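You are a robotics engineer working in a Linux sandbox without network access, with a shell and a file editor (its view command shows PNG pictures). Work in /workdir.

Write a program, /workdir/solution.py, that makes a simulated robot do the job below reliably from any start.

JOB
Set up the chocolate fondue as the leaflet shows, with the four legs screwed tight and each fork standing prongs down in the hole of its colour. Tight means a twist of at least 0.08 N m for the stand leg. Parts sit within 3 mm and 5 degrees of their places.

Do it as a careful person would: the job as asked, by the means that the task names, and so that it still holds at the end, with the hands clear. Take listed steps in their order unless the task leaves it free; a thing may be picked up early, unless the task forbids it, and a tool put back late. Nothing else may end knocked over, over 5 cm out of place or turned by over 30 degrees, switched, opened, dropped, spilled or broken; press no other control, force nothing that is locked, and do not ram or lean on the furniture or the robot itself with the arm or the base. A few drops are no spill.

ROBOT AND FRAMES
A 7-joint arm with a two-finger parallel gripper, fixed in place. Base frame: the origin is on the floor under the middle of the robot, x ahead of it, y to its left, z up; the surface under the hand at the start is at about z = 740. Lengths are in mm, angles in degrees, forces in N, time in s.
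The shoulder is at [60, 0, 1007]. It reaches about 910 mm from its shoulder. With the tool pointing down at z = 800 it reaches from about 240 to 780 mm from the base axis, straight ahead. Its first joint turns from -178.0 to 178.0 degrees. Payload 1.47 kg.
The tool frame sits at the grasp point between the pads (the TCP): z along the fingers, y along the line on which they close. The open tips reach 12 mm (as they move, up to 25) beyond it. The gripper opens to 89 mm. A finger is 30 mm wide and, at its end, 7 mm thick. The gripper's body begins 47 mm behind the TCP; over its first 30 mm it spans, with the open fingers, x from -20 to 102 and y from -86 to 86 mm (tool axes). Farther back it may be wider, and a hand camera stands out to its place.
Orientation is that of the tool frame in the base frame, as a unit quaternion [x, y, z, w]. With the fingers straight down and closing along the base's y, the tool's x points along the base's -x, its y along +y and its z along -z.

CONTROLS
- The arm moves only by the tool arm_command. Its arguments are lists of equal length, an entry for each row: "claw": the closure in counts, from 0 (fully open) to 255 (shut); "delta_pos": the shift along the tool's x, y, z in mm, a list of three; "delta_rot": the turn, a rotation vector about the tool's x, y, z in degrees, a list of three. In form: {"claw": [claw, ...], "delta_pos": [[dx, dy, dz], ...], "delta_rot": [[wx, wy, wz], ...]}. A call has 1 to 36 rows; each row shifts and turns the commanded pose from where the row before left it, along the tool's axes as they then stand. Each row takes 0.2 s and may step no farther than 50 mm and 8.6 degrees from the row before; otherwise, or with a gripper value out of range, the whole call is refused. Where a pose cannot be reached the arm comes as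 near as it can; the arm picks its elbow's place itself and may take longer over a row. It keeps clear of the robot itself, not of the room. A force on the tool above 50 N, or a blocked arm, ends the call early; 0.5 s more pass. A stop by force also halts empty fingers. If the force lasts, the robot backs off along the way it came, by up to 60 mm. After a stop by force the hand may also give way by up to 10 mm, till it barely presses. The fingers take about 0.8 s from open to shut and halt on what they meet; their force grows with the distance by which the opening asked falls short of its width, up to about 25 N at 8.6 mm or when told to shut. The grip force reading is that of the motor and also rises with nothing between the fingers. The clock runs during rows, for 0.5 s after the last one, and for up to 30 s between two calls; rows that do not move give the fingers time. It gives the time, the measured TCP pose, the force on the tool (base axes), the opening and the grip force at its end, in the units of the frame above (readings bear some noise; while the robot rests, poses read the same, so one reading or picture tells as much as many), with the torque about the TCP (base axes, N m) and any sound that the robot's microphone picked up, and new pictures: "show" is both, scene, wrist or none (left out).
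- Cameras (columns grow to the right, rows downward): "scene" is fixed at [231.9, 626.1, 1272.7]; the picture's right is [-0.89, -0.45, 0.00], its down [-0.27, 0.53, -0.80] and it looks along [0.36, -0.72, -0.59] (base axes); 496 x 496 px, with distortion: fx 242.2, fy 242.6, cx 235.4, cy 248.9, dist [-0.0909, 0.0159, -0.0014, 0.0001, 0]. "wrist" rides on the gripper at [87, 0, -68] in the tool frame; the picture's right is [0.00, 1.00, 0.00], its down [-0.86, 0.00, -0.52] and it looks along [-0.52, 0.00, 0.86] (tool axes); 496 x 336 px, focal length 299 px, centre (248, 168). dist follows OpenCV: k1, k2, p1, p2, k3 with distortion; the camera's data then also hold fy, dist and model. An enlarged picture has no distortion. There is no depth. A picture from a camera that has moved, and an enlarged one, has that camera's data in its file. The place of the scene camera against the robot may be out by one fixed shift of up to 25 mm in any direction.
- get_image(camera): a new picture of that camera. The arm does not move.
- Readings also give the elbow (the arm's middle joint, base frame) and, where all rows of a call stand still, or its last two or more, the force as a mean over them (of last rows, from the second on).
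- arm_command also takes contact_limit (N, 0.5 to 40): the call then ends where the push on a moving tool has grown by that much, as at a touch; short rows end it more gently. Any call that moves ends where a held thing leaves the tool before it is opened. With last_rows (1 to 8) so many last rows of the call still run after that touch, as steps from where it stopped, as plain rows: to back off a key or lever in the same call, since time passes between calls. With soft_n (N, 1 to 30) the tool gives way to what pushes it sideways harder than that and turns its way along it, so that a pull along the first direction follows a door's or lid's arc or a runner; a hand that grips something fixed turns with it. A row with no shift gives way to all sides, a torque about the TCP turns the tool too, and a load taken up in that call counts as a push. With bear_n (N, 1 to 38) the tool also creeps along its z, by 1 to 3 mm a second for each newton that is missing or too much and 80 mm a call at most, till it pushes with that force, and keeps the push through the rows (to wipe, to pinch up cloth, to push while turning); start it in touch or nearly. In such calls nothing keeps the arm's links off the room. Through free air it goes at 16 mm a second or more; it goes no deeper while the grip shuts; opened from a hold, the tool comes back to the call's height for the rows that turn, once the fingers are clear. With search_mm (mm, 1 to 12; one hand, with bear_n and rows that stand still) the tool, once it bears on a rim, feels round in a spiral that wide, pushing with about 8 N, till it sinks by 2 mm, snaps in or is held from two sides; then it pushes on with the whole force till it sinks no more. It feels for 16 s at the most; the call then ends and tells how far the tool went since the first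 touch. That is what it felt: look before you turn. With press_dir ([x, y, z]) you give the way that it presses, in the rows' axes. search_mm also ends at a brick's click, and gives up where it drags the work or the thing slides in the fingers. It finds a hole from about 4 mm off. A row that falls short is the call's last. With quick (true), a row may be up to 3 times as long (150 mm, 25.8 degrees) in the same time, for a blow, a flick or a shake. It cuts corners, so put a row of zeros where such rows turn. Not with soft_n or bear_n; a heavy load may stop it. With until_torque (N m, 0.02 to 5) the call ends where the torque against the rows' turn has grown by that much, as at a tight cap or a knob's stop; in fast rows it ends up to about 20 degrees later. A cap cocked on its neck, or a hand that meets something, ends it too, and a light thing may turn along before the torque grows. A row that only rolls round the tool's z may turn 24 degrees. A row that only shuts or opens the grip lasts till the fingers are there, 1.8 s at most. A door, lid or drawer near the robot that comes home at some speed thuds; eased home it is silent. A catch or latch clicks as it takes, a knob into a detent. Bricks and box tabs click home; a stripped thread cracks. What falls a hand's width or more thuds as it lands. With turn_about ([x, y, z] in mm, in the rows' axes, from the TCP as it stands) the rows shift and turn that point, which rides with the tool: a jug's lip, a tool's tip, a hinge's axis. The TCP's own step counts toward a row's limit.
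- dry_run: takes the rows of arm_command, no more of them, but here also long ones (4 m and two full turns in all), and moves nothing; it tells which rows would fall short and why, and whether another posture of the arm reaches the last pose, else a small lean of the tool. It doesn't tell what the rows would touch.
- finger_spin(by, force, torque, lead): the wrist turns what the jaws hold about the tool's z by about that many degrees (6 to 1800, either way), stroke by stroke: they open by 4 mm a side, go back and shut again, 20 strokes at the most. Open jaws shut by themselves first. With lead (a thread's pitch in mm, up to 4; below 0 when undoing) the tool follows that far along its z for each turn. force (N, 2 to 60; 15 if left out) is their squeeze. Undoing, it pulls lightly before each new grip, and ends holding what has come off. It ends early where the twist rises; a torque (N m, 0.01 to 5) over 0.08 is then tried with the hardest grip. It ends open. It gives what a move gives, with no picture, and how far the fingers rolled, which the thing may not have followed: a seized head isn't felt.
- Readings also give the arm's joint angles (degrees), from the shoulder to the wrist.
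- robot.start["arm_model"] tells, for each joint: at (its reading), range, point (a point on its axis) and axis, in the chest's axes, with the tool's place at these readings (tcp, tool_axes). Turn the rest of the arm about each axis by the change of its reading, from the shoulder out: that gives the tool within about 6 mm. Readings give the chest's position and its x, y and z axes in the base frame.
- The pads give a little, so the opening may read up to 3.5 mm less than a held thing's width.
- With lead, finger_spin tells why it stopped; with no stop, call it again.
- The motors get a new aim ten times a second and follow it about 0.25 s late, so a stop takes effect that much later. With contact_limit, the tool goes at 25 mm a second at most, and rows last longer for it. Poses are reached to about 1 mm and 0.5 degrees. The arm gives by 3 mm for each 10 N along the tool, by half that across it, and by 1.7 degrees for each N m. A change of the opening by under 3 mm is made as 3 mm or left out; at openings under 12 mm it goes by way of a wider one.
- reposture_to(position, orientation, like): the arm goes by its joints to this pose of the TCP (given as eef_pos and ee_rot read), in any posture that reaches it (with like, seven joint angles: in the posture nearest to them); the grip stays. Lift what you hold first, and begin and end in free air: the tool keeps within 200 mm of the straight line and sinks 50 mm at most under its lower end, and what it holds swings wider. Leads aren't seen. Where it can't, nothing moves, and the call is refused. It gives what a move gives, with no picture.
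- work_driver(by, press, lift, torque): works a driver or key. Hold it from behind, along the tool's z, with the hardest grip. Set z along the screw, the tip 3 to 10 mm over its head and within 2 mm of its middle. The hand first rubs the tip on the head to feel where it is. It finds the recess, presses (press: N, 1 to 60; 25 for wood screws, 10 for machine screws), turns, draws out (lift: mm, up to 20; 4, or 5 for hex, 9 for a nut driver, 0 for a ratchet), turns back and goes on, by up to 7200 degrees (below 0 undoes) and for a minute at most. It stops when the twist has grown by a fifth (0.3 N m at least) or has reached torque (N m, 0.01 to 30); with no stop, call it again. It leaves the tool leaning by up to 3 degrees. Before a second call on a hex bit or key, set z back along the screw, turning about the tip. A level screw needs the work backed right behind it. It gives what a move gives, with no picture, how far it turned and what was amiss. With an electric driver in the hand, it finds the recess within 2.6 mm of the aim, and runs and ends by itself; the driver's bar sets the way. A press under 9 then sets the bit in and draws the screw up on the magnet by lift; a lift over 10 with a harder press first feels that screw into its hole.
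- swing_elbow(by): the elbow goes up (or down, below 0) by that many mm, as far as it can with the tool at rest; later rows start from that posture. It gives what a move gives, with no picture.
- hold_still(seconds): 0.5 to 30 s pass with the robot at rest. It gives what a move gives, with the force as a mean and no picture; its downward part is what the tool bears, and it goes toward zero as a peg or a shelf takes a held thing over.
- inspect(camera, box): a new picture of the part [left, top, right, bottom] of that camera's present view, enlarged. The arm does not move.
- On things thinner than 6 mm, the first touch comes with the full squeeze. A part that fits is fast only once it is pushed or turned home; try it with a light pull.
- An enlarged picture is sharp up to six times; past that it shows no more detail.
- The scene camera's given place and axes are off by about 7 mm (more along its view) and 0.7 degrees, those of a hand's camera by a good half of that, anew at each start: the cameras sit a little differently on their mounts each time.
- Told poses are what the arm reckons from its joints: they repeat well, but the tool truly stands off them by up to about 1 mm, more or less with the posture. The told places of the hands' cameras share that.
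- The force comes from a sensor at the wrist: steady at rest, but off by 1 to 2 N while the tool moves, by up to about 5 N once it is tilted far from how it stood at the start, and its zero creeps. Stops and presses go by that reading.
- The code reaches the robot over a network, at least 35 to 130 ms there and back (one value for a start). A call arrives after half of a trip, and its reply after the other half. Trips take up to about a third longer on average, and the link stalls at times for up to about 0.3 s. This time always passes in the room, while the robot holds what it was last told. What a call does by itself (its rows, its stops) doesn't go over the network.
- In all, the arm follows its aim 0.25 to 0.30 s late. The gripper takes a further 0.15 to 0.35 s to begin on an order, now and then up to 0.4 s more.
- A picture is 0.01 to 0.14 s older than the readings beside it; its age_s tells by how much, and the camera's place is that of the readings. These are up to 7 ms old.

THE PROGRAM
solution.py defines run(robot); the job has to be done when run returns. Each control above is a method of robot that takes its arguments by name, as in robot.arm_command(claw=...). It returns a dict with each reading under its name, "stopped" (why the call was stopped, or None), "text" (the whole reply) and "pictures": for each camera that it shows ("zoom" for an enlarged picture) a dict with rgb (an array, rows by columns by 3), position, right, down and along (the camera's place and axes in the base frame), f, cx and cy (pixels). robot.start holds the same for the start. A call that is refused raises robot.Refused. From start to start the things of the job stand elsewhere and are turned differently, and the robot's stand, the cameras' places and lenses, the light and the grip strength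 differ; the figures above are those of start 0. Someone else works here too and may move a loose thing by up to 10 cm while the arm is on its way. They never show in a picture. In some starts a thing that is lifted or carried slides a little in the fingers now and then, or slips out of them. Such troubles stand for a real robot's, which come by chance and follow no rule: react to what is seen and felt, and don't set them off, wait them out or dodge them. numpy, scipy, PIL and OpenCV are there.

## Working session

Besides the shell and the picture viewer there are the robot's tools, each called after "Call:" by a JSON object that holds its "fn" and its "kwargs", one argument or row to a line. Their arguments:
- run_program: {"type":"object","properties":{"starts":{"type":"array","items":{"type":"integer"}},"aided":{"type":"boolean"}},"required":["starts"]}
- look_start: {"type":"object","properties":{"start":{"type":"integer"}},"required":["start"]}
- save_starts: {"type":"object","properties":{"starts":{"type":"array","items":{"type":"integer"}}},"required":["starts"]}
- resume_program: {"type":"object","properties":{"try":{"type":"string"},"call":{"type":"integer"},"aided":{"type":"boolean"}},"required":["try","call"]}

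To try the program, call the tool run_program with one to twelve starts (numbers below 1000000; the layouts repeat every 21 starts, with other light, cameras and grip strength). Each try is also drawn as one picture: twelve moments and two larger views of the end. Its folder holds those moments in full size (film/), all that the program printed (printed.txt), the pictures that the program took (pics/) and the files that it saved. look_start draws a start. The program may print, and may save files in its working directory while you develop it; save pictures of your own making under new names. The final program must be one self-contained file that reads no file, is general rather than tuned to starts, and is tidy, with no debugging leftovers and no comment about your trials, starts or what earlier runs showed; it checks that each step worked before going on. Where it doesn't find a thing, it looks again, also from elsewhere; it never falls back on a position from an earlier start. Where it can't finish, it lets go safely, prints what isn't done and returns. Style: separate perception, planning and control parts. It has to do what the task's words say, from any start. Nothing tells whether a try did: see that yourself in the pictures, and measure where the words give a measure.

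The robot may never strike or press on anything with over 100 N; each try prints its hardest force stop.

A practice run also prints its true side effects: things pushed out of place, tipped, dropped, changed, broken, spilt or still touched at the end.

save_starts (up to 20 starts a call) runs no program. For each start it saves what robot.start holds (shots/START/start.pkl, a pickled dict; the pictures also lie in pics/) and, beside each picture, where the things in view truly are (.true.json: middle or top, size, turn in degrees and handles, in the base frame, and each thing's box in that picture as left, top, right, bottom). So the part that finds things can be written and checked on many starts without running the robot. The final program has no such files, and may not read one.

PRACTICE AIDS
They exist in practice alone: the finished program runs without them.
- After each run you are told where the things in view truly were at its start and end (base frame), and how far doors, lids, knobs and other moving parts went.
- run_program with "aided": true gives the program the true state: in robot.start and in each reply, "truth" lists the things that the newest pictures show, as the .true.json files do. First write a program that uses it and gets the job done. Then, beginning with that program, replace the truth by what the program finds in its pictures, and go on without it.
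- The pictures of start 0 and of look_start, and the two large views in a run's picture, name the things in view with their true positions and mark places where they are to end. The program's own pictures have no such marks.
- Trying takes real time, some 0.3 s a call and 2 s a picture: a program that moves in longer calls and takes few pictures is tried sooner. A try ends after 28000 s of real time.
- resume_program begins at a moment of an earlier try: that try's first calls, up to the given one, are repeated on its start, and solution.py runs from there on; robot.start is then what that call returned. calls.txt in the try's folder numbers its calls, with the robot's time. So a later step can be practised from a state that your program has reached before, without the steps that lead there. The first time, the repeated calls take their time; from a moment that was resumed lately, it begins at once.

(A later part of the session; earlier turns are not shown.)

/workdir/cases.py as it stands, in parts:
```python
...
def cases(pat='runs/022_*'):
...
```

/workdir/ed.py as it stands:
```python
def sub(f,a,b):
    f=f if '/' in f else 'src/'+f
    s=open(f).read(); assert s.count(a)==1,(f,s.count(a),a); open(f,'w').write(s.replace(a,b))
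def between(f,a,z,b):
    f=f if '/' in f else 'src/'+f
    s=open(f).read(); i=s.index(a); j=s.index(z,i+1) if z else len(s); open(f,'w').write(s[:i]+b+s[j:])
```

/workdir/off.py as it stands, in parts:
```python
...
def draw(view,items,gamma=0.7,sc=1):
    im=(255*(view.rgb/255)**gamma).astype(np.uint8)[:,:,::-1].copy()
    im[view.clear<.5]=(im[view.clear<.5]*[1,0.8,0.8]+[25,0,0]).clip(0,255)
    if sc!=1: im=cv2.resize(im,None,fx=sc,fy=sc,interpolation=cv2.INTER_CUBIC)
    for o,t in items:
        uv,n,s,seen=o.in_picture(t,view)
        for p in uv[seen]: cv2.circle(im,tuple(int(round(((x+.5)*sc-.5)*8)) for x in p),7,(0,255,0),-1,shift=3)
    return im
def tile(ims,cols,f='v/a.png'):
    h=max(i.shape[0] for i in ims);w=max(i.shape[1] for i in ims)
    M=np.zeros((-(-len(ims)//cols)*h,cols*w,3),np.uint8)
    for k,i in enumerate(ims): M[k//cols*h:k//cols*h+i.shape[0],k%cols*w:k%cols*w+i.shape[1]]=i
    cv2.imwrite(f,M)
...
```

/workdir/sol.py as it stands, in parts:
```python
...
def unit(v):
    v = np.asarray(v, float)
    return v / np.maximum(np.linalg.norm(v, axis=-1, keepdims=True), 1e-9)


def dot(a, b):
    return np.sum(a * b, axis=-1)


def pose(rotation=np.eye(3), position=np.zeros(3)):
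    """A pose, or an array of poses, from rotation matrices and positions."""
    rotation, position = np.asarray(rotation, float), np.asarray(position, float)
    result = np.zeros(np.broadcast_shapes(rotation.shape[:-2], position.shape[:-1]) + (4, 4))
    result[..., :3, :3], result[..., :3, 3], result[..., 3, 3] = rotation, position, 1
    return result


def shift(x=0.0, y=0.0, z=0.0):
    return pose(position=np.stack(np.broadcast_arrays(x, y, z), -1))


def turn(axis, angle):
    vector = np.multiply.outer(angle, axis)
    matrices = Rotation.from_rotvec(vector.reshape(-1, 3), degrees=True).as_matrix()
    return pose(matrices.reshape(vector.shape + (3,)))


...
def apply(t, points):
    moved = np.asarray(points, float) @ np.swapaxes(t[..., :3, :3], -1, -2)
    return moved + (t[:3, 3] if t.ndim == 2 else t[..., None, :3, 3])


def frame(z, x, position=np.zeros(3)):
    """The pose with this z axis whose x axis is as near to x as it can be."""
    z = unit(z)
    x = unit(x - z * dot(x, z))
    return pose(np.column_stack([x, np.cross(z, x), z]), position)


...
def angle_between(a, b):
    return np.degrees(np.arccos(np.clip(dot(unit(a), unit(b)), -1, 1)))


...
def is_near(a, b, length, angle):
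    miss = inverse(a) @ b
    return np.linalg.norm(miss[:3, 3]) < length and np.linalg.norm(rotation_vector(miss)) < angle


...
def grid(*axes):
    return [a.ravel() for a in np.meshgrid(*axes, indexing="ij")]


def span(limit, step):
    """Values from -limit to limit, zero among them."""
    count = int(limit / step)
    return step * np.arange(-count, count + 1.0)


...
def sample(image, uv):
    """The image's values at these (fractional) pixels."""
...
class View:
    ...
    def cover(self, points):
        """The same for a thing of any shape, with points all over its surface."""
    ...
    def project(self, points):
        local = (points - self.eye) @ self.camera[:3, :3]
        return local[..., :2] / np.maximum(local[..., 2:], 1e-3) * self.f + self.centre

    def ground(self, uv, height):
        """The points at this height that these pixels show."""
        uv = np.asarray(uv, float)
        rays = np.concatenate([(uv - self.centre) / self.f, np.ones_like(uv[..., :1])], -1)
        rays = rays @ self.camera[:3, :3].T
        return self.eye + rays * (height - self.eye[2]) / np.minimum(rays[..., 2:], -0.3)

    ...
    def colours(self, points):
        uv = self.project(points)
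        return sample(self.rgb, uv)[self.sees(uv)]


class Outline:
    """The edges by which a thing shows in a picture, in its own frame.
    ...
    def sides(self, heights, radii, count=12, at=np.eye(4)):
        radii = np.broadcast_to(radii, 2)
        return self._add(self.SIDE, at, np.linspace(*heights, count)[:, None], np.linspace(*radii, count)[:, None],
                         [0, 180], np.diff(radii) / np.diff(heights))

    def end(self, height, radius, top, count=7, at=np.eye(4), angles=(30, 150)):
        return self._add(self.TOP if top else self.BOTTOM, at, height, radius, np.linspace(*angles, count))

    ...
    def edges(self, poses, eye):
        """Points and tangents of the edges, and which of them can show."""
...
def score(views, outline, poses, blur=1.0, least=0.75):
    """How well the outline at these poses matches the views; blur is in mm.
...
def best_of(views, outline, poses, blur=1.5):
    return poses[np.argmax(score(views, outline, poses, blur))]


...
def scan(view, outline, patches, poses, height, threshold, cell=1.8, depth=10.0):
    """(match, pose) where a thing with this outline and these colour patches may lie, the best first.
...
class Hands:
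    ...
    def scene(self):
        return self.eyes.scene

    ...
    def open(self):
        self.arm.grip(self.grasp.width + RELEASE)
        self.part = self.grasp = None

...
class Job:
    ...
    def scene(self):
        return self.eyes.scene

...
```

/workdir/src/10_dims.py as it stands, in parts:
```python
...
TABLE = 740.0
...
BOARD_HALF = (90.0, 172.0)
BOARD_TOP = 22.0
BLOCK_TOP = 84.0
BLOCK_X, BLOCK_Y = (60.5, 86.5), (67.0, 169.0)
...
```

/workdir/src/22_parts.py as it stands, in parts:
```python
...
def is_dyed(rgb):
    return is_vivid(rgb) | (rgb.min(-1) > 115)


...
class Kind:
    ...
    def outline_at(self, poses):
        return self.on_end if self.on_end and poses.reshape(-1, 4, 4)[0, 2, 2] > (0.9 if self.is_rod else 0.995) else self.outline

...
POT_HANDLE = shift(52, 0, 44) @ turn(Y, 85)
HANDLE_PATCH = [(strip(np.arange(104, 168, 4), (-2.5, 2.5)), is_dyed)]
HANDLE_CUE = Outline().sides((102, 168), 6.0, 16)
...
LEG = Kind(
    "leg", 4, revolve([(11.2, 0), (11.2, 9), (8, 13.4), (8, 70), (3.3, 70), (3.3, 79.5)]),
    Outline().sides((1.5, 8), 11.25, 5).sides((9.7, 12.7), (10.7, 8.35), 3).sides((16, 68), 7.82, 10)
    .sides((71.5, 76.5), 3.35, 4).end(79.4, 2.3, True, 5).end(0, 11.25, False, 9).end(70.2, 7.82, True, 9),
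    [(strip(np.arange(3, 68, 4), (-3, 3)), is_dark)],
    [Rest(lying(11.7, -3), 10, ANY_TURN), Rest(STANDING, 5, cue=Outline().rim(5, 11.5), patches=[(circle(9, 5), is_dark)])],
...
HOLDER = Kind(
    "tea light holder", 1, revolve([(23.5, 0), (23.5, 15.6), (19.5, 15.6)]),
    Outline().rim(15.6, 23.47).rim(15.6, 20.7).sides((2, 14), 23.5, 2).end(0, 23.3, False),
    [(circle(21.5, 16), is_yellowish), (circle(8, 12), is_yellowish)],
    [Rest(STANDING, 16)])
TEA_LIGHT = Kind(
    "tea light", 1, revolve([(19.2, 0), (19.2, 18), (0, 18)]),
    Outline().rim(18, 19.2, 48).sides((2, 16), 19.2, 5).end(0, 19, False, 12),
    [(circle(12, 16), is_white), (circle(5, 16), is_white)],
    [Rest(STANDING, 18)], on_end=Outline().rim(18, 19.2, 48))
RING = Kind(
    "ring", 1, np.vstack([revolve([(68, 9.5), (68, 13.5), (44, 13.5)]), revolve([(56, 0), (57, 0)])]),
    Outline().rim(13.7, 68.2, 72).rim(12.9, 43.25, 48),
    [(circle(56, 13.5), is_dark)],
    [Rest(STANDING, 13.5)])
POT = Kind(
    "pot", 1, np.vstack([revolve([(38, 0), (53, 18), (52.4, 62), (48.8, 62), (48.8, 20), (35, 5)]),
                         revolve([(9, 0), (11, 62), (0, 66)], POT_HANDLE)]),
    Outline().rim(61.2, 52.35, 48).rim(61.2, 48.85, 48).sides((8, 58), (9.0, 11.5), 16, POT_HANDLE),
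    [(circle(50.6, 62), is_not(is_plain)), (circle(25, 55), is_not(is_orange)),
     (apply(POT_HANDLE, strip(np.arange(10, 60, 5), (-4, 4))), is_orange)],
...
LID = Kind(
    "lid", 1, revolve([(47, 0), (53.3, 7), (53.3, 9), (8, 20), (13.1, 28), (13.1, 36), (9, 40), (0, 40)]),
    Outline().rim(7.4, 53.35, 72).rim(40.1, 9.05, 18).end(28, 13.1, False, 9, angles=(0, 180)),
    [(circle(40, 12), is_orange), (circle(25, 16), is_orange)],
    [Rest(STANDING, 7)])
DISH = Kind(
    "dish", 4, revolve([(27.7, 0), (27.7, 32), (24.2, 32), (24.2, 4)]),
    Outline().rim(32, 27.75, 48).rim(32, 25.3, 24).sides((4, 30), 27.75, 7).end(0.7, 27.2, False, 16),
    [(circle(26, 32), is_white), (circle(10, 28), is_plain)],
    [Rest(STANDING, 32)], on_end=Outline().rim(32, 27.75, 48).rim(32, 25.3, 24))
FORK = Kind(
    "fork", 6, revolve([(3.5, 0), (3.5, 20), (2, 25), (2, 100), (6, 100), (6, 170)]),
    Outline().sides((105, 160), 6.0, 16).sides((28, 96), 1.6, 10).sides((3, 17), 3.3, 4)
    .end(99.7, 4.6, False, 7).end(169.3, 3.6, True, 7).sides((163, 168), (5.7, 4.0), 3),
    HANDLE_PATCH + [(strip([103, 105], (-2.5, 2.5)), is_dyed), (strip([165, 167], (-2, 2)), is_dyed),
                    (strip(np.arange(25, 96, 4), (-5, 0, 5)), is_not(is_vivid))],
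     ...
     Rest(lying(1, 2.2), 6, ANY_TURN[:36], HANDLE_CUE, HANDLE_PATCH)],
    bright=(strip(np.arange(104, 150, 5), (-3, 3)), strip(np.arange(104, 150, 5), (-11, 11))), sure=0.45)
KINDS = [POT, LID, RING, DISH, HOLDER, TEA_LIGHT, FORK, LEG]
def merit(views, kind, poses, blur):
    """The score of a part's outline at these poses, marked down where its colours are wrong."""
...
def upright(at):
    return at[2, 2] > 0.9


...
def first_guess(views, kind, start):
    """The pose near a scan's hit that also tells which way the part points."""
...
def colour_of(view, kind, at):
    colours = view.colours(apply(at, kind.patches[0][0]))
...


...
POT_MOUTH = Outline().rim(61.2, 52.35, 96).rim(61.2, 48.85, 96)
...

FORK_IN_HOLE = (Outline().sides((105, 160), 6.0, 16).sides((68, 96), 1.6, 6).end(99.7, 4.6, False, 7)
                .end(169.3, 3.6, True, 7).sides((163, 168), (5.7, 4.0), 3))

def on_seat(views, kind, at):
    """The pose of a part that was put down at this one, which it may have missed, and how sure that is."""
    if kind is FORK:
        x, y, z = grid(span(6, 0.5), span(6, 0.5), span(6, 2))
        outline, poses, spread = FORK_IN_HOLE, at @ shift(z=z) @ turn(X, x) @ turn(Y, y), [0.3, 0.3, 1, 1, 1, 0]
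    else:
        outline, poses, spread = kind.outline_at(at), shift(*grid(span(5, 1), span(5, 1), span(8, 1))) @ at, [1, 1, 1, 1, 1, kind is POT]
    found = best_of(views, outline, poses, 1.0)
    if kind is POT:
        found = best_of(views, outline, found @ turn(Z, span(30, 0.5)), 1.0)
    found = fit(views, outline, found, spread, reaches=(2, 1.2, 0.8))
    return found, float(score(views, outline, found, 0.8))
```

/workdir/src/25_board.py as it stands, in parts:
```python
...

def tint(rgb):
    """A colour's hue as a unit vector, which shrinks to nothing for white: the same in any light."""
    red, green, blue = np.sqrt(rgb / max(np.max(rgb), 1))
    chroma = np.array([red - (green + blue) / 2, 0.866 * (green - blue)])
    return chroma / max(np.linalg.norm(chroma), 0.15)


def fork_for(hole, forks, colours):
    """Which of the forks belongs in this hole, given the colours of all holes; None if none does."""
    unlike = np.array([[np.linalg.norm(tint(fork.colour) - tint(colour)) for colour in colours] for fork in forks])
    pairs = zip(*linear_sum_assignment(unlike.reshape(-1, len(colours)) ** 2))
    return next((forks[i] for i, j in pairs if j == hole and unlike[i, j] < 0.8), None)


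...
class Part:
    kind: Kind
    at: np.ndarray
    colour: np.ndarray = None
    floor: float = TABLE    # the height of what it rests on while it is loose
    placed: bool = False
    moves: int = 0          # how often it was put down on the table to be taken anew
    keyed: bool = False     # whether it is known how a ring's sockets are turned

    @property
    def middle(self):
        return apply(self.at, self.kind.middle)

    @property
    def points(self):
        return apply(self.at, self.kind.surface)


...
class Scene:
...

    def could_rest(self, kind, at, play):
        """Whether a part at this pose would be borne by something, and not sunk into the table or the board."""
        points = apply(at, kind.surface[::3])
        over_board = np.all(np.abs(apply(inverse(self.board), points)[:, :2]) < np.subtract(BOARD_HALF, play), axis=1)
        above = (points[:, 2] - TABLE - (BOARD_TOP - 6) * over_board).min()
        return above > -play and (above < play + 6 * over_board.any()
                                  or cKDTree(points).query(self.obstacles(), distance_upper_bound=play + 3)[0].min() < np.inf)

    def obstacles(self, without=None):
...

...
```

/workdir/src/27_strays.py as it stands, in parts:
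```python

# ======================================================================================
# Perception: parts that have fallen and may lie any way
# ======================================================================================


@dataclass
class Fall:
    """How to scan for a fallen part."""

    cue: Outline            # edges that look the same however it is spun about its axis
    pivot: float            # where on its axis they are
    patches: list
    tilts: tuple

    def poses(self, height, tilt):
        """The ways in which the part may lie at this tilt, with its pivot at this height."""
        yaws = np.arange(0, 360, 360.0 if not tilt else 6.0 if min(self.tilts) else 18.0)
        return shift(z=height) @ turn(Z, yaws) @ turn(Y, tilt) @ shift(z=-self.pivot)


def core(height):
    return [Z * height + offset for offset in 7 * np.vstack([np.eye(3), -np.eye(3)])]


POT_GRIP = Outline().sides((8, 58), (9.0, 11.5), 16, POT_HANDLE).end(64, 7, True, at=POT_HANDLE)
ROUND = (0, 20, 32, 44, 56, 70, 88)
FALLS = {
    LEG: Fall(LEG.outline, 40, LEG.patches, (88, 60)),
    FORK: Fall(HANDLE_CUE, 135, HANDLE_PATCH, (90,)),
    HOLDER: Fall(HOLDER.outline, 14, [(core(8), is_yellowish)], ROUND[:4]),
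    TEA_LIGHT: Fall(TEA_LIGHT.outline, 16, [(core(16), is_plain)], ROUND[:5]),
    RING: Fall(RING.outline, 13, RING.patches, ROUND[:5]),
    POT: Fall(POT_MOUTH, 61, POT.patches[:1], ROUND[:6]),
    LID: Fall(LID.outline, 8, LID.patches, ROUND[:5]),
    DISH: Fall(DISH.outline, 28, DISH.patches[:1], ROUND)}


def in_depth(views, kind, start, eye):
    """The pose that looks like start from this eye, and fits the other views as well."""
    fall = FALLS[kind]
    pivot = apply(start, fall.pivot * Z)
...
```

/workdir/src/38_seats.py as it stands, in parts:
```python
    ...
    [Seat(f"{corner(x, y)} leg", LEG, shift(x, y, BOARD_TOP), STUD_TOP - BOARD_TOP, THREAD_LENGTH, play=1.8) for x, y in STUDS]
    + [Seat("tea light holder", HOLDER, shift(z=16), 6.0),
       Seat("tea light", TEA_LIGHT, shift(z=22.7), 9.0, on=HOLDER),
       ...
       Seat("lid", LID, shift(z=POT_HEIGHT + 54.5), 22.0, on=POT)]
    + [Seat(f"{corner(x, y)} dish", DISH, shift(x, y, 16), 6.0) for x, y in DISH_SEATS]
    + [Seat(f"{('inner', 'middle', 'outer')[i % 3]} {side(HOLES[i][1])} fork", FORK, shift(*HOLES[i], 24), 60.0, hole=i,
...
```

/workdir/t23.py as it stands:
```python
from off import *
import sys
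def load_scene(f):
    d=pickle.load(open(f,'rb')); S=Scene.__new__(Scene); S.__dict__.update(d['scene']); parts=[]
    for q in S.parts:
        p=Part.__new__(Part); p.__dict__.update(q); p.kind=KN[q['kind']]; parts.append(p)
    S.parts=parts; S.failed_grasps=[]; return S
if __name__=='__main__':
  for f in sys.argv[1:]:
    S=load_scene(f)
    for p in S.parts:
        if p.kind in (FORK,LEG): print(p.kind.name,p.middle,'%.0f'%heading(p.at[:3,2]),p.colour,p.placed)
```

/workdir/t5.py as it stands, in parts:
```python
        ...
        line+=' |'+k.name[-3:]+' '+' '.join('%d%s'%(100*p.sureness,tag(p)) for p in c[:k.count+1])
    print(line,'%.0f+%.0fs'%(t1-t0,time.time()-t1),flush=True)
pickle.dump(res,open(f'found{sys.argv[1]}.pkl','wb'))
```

View /workdir/v/a.png

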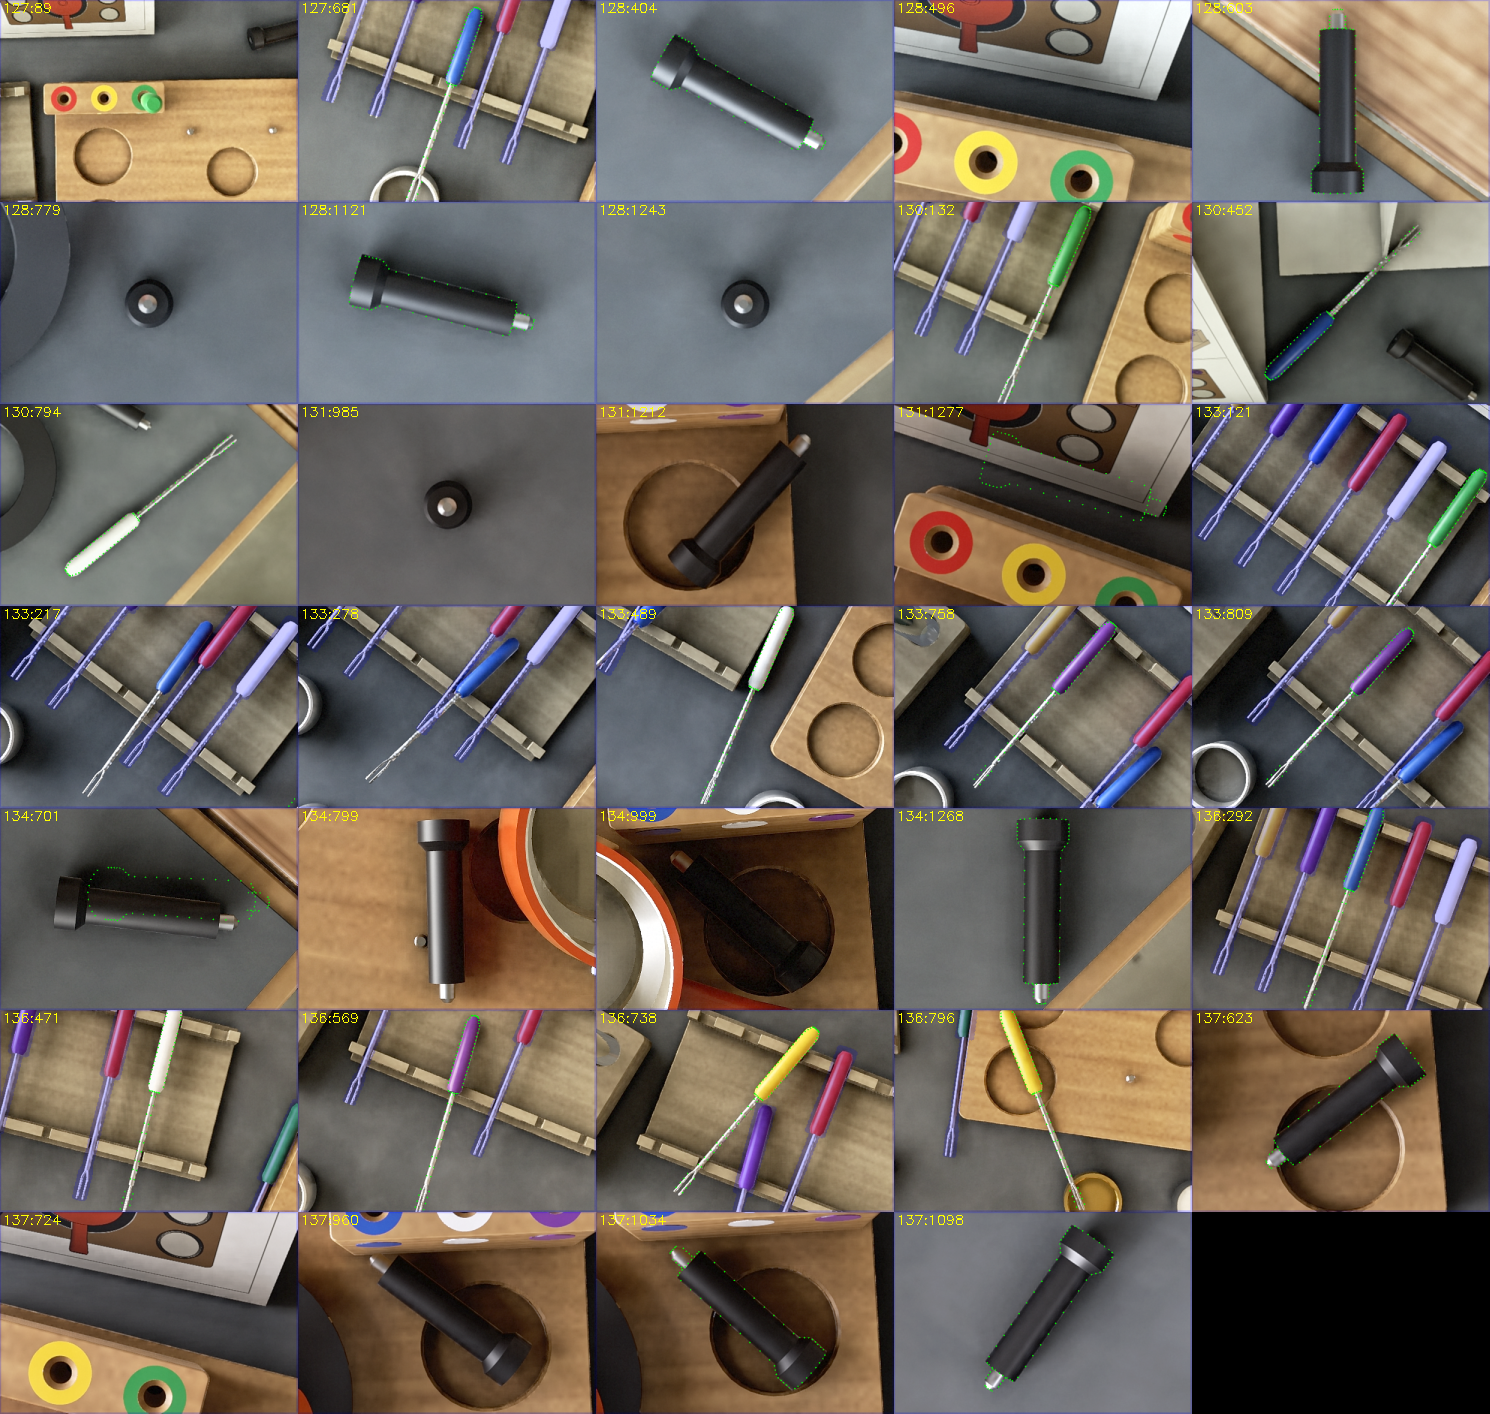

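```bash
cd /workdir && python3 - <<'E'
from ed import *
between('25_board.py','def tint(rgb)','def fork_for','''def tint(rgb):
    """A colour's hue as a unit vector, which shrinks to nothing for white: the same in any light."""
    red, green, blue = np.moveaxis(np.sqrt(rgb / np.maximum(rgb.max(-1, keepdims=True), 1)), -1, 0)
    chroma = np.stack([red - (green + blue) / 2, 0.866 * (green - blue)], -1)
    return chroma / np.maximum(np.linalg.norm(chroma, axis=-1, keepdims=True), 0.15)


''')
open('src/27_strays.py','w').write('''

# ======================================================================================
# Perception: parts that have fallen and may lie any way
# ======================================================================================

FLOORS = TABLE + np.array([0, SEAT_FLOOR, BOARD_TOP])
POT_GRIP = Outline().sides((8, 58), (9.0, 11.5), 16, POT_HANDLE).end(64, 7, True, at=POT_HANDLE)


@dataclass
class Fall:
    """How to scan for a fallen part."""

    cue: Outline            # edges that look the same however it is spun about its axis
    pivot: float            # where on its axis they are
    patches: list
    tilts: tuple

    def poses(self, height, tilt):
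        """The ways in which the part may lie at this tilt, with its pivot at this height."""
        yaws = np.arange(0, 360, 360.0 if not tilt else 5.0 if min(self.tilts) else 18.0)
        return shift(z=height) @ turn(Z, yaws) @ turn(Y, tilt) @ shift(z=-self.pivot)


def core(height):
    return Z * height + 7 * np.vstack([np.eye(3), -np.eye(3)])


TILTS = (0, 20, 32, 44, 56, 70, 88)
FALLS = {LEG: Fall(LEG.outline, 40, LEG.patches, (90,)),
         FORK: Fall(HANDLE_CUE, 135, HANDLE_PATCH, (90,)),
         HOLDER: Fall(HOLDER.outline, 14, [(core(8), is_yellowish)], TILTS[:4]),
         TEA_LIGHT: Fall(TEA_LIGHT.outline, 16, [(core(16), is_plain)], TILTS[:5]),
         RING: Fall(RING.outline, 13, RING.patches, TILTS[:5]),
         POT: Fall(POT_MOUTH, 61, POT.patches[:1], TILTS[:6]),
         LID: Fall(LID.outline, 8, LID.patches, TILTS[:5]),
         DISH: Fall(DISH.outline, 28, DISH.patches[:1], TILTS)}


def has_tint(colour):
    return lambda rgb: is_dyed(rgb) & (np.linalg.norm(tint(rgb) - tint(colour), axis=-1) < 0.6)


def in_depth(views, kind, start):
    """The pose that looks like start in the first view, and fits the others as well."""
    fall = FALLS[kind]
    pivot = apply(start, fall.pivot * Z)
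    sight = unit(pivot - views[0].eye)
    hinge = unit(np.cross(sight, start[:3, 2] + 0.001 * X))
    if kind.is_rod:
        rise, swing = grid(np.arange(4, 150, 3.0) + TABLE - pivot[2], span(45, 5))
    else:
        rise, swing = grid(span(24, 3), span(120, 6))
    poses = pose(position=np.outer(rise / sight[2], sight) + pivot) @ turn(hinge, swing) @ shift(*-pivot) @ start
    poses = poses[kind.is_rod | (angle_between(poses[:, :3, 2], Z) < max(fall.tilts) + 12)]
    at = best_of(views, fall.cue, poses, 1.5 if kind.is_rod else 2.0)
    along, yaw = grid(span(24, 2), (0, 180))
    poses = at @ shift(z=fall.pivot + along) @ turn(X, yaw) @ shift(z=-fall.pivot)
    return poses[np.argmax(merit(views, kind, poses, 1.5))] if kind.is_rod else at


def meeting_point(eyes, points, weights):
    """Where the lines of sight from these eyes to these points come nearest to each other."""
    sights = unit(points - eyes)
    across = weights[:, None, None] * (np.eye(3) - sights[:, :, None] * sights[:, None]) + 0.002 * np.eye(3)
    return np.linalg.solve(across.sum(0), (across @ points[..., None]).sum(0))[:, 0]


def handle_match(view, poses):
    """How well a view shows the handle of a pot at these poses."""
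    spots, test = POT.patches[-1]
    return score([view], POT_GRIP, poses, 1.0, least=1) * test(sample(view.rgb, view.project(apply(poses, spots)))).mean(-1)


def fit_freely(views, kind, at, paces, tilts=(0, -1, 1, -2, 2)):
    """The likeness and the pose of a part that lies near this pose, shifted and tilted in any way.

    It is placed in each view by itself, since the arm stands a little off its told poses.
    """
    pivot, eyes = FALLS[kind].pivot, np.array([view.eye for view in views])
    outline = POT_MOUTH if kind is POT else kind.outline_at(at) if kind.is_rod or len(tilts) == 1 else kind.outline
    back = shift(z=-pivot)
    lever = np.linalg.norm(outline.edges(back, 1e5 * X)[0], axis=1).max()
    rotation, spots = pose(at[:3, :3]), np.tile(apply(at, pivot * Z), (len(views), 1))
    for pace in paces:
        rolls, pitches = np.degrees(2 * pace / lever) * np.array(grid(tilts, tilts))
        offsets = np.column_stack(grid(span(2, 1), span(2, 1))) * pace
        for _ in range(3):
            turned = rotation @ turn(X, rolls) @ turn(Y, pitches)
            places = [spot + offsets @ view.camera[:3, :2].T for view, spot in zip(views, spots)]
            matches = np.array([score([view], outline, pose(position=place) @ turned[:, None] @ back, 0.4 + 0.8 * pace)
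                                for view, place in zip(views, places)])
            best = np.argmax(matches.max(2).sum(0))
            rotation, spots = turned[best], np.array([p[m.argmax()] for p, m in zip(places, matches[:, best])])
            if not best:
                break
        middle = meeting_point(eyes, spots, np.maximum(matches[:, best].max(1), 0) ** 2)
        sights = unit(spots - eyes)
        spots = eyes + sights * dot(middle - eyes, sights)[:, None]
    poses = shift(*spots.T) @ rotation @ back
    if kind is POT:
        spins = turn(Z, np.arange(0, 360, 1.5))
        poses = poses @ spins[np.argmax(sum(handle_match(view, at @ spins) for view, at in zip(views, poses)))]
    sure = [merit([view], kind, at, 0.5 + paces[-1]) for view, at in zip(views, poses)]
    return float(np.mean(sure / (1 + np.sum((spots - middle) ** 2, 1) / 25))), shift(*middle - spots[0]) @ poses[0]


def fallen_parts(views, kind, scene, heights, colour=None):
    """(likeness, pose) for the ways in which a fallen part that the first view shows may lie, the surest first."""
    fall, starts, found, kept = FALLS[kind], [], [], []
    patches = fall.patches if colour is None else [(fall.patches[0][0], has_tint(colour))]
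    for height, tilt in itertools.product(TABLE + np.array((25,) if kind.is_rod else heights), fall.tilts):
        starts += scan(views[0], fall.cue, patches, fall.poses(height, tilt), height, 0.1, depth=99)[:30 if kind.is_rod else 2]
    if kind.is_rod:
        starts = [(merit(views[:1], kind, at, 1.5), at) for at in (first_guess(views[:1], kind, t) for _, t in starts)]
    for _, start in sorted(starts, key=lambda pair: -pair[0])[:10 if kind.is_rod else 24]:
        at = in_depth(views, kind, start)
        if scene.could_rest(kind, at, 9):
            found.append((merit(views, kind, at, 2.0), at))
    for _, at in sorted(found, key=lambda pair: -pair[0]):
        if len(kept) < 4 and not any(is_near(at, other, 5, 360) for other in kept):
            kept.append(at)
    return sorted((fit_freely(views, kind, at, (1.5, 0.7)) for at in kept), key=lambda pair: -pair[0])


def identified(views, kind, start, scene):
    """The likeness of a part near start in close views from different sides, and that part as it lies."""
    paces = (1, 0.5, 0.25)
    starts = [start] if kind.is_rod and upright(start) else [start, in_depth(views, kind, start)]
    sure, at = max((fit_freely(views, kind, t, paces) for t in starts), key=lambda pair: pair[0])
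    pivot = apply(at, FALLS[kind].pivot * Z)
    part = Part(kind, at, colour_of(views[0], kind, at), scene.floor_under(pivot), askew=upright(at) or not kind.is_rod)
    for floor in FLOORS if upright(at) and kind is not FORK else ():
        level = frame(Z, at[:3, 0], np.r_[pivot[:2], floor])
        if abs(floor + FALLS[kind].pivot - pivot[2]) < 9:
            better, found = fit_freely(views, kind, level, paces, tilts=(0,))
            if better > (0.9 if part.askew else 1) * sure and abs(found[2, 3] - floor) < 3:
                sure, part = better, replace(part, at=shift(z=floor - found[2, 3]) @ found, floor=floor, askew=False)
    return sure * scene.could_rest(kind, part.at, 7), part
''')
sub('10_dims.py','BOARD_TOP = 22.0\n','BOARD_TOP, SEAT_FLOOR = 22.0, 16.0\n')
sub('38_seats.py','HOLDER, shift(z=16), 6.0','HOLDER, shift(z=SEAT_FLOOR), 6.0')
sub('38_seats.py','shift(x, y, 16), 6.0','shift(x, y, SEAT_FLOOR), 6.0')
sub('25_board.py','''    placed: bool = False
''','''    askew: bool = False     # whether it has fallen so that it does not stand level on a known floor
    placed: bool = False
''')
sub('25_board.py','''    def could_rest(''','''    def floor_under(self, point):
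        """The height of the highest thing below and round this point."""
        offsets = self.obstacles() - point
        below = offsets[(np.linalg.norm(offsets[:, :2], axis=1) < 14) & (offsets[:, 2] < -3), 2]
        return max(point[2] + below.max(initial=-np.inf), TABLE)

    def could_rest(''')
sub('22_parts.py','''(-11, 11))), sure=0.45)''','''(-11, 11))), sure=0.45,
    on_end=Outline().sides((105, 160), 6.0, 16).sides((68, 96), 1.6, 6).end(99.7, 4.6, False, 7)
    .end(169.3, 3.6, True, 7).sides((163, 168), (5.7, 4.0), 3))''')
between('22_parts.py','FORK_IN_HOLE = (','def on_seat','')
sub('22_parts.py','outline, poses, spread = FORK_IN_HOLE, at','outline, poses, spread = FORK.on_end, at')
E
cat > t41.py <<'E'
from cases import *
C=[c for c in cases() if c['kind'].name in sys.argv[1].split(',') or sys.argv[1]=='all' or c['id'] in sys.argv[1].split(',')]; ims=[]
for c in C:
    k=c['kind']; S=load_scene(c['state']); W=[kv(f) for f in c['wide'][:3]]; Zs=[kv(f) for f in c['zoom'][:3]]; t0=time.time(); colour=None
    if k is FORK:
        have=[p for p in S.parts if p.kind is FORK]; colour=max(S.hole_colours,key=lambda h:min(np.linalg.norm(tint(h)-tint(p.colour)) for p in have))
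    else:
      for v in W+Zs:
        for p in S.parts:
            if p.kind is k: v.cover(p.points)
    F=fallen_parts(W,k,S,(15,45,80,120),colour); t1=time.time()
    out=[]; mid0=Zs[0].ground(np.array([248,168.]),c['true'][2] if c['true'] is not None else 760)
    N=[i for i,(m,a) in enumerate(F) if np.linalg.norm(apply(a,k.middle)-mid0)<30]; im=draw(Zs[0],[])
    for i in N[:1]:
        m,at=F[i]; zm,p=identified(Zs,k,at,S); a=p.at; mid=apply(a,k.middle)
        out.append('#%d %.2f/%.2f z%.2f t%3d/%s low%3d fl%d %s %s'%(i,m,max([x for x,b in F if np.linalg.norm(apply(b,k.middle)-mid)>15]+[0]),zm,angle_between(a[:3,2],Z),c['tilt'],apply(a,k.surface)[:,2].min()-TABLE,p.floor-TABLE,'A'*int(p.askew),'' if c['true'] is None else (mid-c['true']).round(1)))
        im=draw(Zs[0],[(k.outline_at(a),a)])
    im=cv2.resize(im,None,fx=.6,fy=.6,interpolation=cv2.INTER_AREA); cv2.putText(im,c['id'],(2,12),0,.45,(0,255,255)); ims.append(im)
    print(c['id'],k.name[-6:],'%.0f+%.0fs'%(t1-t0,time.time()-t1),*(out or ['MISS',['%.2f'%m for m,a in F]]),flush=True)
tile(ims,5,os.environ.get('O','v/a.png'))
E
python3 build.py; python3 t41.py "fork,leg" & O=v/b.png python3 t41.py "tea light holder,tea light,ring" > v/o2.txt; wait; cat v/o2.txt
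```

```text
127:89 fork 2+0s MISS []
127:681 fork 2+1s #0 0.65/0.00 z0.67 t107/107 low  5 fl9  [-0.6  1.6 -0.9]
128:404 leg 3+1s #0 0.48/0.12 z0.53 t 92/None low  0 fl0  
128:496 leg 3+0s MISS ['0.37', '0.36', '0.27', '0.24']
128:603 leg 3+1s #0 0.45/0.08 z0.71 t 92/None low  0 fl0  
128:779 leg 3+0s MISS ['0.45', '0.12', '0.10', '0.06']
128:1121 leg 3+1s #0 0.39/0.09 z0.55 t 92/None low  0 fl0  
128:1243 leg 3+0s MISS ['0.07', '0.06', '0.04']
130:132 fork 2+1s #0 0.52/0.00 z0.51 t 98/98 low  8 fl9  [1.7 0.8 1. ]
130:452 fork 2+1s #0 0.42/0.00 z0.47 t 88/90 low  0 fl0  [ 0.5 -0.5 -0.8]
130:794 fork 1+0s MISS []
131:985 leg 3+0s MISS ['0.19', '0.13', '0.11', '0.07']
131:1212 leg 3+1s #1 0.19/0.20 z0.34 t 87/None low 10 fl0  
131:1277 leg 3+0s MISS ['0.20', '0.15', '0.09', '0.07']
133:121 fork 2+0s MISS ['0.56', '0.55', '0.11']
133:217 fork 2+1s #0 0.56/0.17 z0.54 t100/100 low  5 fl9  [ 0.4  0.4 -0.5]
133:278 fork 2+1s #0 0.51/0.06 z0.56 t108/108 low  6 fl9  [0.5 0.2 0. ]
133:489 fork 3+0s #0 0.66/0.23 z0.68 t 89/90 low  0 fl3  [ 1.  -0.4  0.3]
133:758 fork 1+1s #0 0.56/0.00 z0.56 t 89/90 low 17 fl9  [ 0.8  0.9 -0.9]
133:809 fork 1+1s #0 0.62/0.00 z0.55 t100/99 low  6 fl9  [ 0.6 -0.2  1.6]
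134:701 leg 2+1s #0 0.18/0.15 z0.17 t 46/None low -5 fl0  
134:799 leg 3+1s #1 0.29/0.29 z0.54 t 92/None low 24 fl22  
134:999 leg 3+0s MISS ['0.20', '0.15', '0.15', '0.13']
134:1268 leg 2+1s #0 0.39/0.21 z0.65 t 92/None low  0 fl0  
136:292 fork 1+1s #0 0.61/0.00 z0.69 t 90/90 low 17 fl9  [0.2 1.5 0.8]
136:471 fork 1+0s MISS []
136:569 fork 1+0s MISS []
136:738 fork 1+0s MISS []
136:796 fork 1+0s MISS []
137:623 leg 3+1s #0 0.41/0.18 z0.60 t 95/None low 18 fl22  
137:724 leg 2+0s MISS ['0.29', '0.29', '0.28', '0.26']
137:960 leg 3+1s #0 0.30/0.19 z0.54 t 86/None low 15 fl22  
137:1034 leg 3+1s #0 0.33/0.22 z0.55 t 86/None low 16 fl22  
137:1098 leg 2+1s #0 0.50/0.26 z0.60 t 93/None low  0 fl0  
128:203 ring 10+1s #0 0.55/0.00 z0.67 t 11/11 low  1 fl0 A [0.1 0.1 0.3]
129:87 holder 4+1s #0 0.60/0.20 z0.72 t  0/0 low  0 fl0  [ 0.1 -0.3 -0.2]
129:141 holder 5+1s #0 0.64/0.43 z0.73 t  0/0 low  0 fl0  [ 0.1 -0.3 -0.2]
129:277  light 6+1s #0 0.67/0.00 z0.68 t 24/24 low 22 fl28 A [ 0.7 -0.1  1.3]
131:287 ring 10+1s #0 0.64/0.26 z0.76 t  0/1 low 22 fl22  [-0.2 -0.3 -0.2]
132:89 holder 5+1s #0 0.65/0.33 z0.74 t  0/0 low  0 fl0  [-1.6  0.2 -0.2]
132:144 holder 5+1s #0 0.54/0.00 z0.59 t  0/13 low 16 fl16  [ 0.5 -0.1 -6.2]
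132:275  light 4+1s #0 0.88/0.01 z0.93 t  0/0 low  0 fl0  [-1.2  0.   0. ]
132:334  light 5+1s #0 0.81/0.01 z0.81 t  0/0 low 22 fl22  [-0.9 -0.3  0. ]
132:1197 ring 7+1s #0 0.54/0.12 z0.68 t  0/0 low  0 fl0  [-0.5 -0.5 -0.2]
132:1254 ring 9+1s #0 0.59/0.18 z0.72 t  0/0 low 22 fl22  [-1.  -0.2 -0.2]
134:227 ring 8+1s #0 0.60/0.00 z0.67 t 30/29 low -1 fl11 A [0.7 1.3 2.3]
135:88 holder 4+1s #0 0.48/0.17 z0.67 t  2/0 low 12 fl22 A [-1.4  0.2 -2.2]
135:203 holder 4+1s #0 0.53/0.27 z0.70 t  0/0 low 22 fl22  [-1.6  0.1 -0.2]
135:340  light 4+1s #0 0.78/0.00 z0.79 t  0/0 low  0 fl0  [-1.5 -0.8  0. ]
135:399  light 5+1s #0 0.76/0.00 z0.79 t  0/0 low  0 fl0  [-1.7 -0.2  0. ]
135:1316 ring 11+1s #0 0.59/0.24 z0.70 t  6/6 low 11 fl22 A [-1.6 -0.4  0.7]
137:220 ring 11+1s #0 0.73/0.00 z0.79 t  0/0 low 27 fl22 A [-0.9 -0.8 -2.2]
```

```bash
cd /workdir && python3 - <<'E'
from ed import *
sub('./t41.py',"""colour=max(S.hole_colours,key=lambda h:min(np.linalg.norm(tint(h)-tint(p.colour)) for p in have))""","""n=int(c['state'].split('/s')[-1][:-6]); prev=max(m for m in (int(f.split('/s')[-1][:-6]) for f in glob.glob(c['d']+'/s*.state')) if m<n)
        was=[p for p in load_scene('%s/s%d.state'%(c['d'],prev)).parts if p.kind is FORK and not any(np.all(p.colour==q.colour) for q in have)]
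        colour=was[0].colour if was else Zs[0].colours(np.array([c['true']]))[0]
        if not was: colour=[h for h in S.hole_colours][int(os.environ.get('H',0))]""")
E
python3 t41.py "fork" | grep -v "#0"; python3 - <<'E'
from cases import *
ims=[]
for c in cases():
    if c['id'] in ('134:701','134:999','131:1212','132:144'): ims+=[cv2.resize(draw(kv(f),[]),None,fx=.7,fy=.7,interpolation=cv2.INTER_AREA) for f in c['zoom'][:3]+c['wide'][:1]]
tile(ims,4)
E
```

```text
Traceback (most recent call last):
  File "/workdir/t41.py", line 6, in <module>
    have=[p for p in S.parts if p.kind is FORK]; n=int(c['state'].split('/s')[-1][:-6]); prev=max(m for m in (int(f.split('/s')[-1][:-6]) for f in glob.glob(c['d']+'/s*.state')) if m<n)
                                                                                              ~~~^^^^^^^^^^^^^^^^^^^^^^^^^^^^^^^^^^^^^^^^^^^^^^^^^^^^^^^^^^^^^^^^^^^^^^^^^^^^^^^^^^^^^^^^
ValueError: max() iterable argument is empty
```

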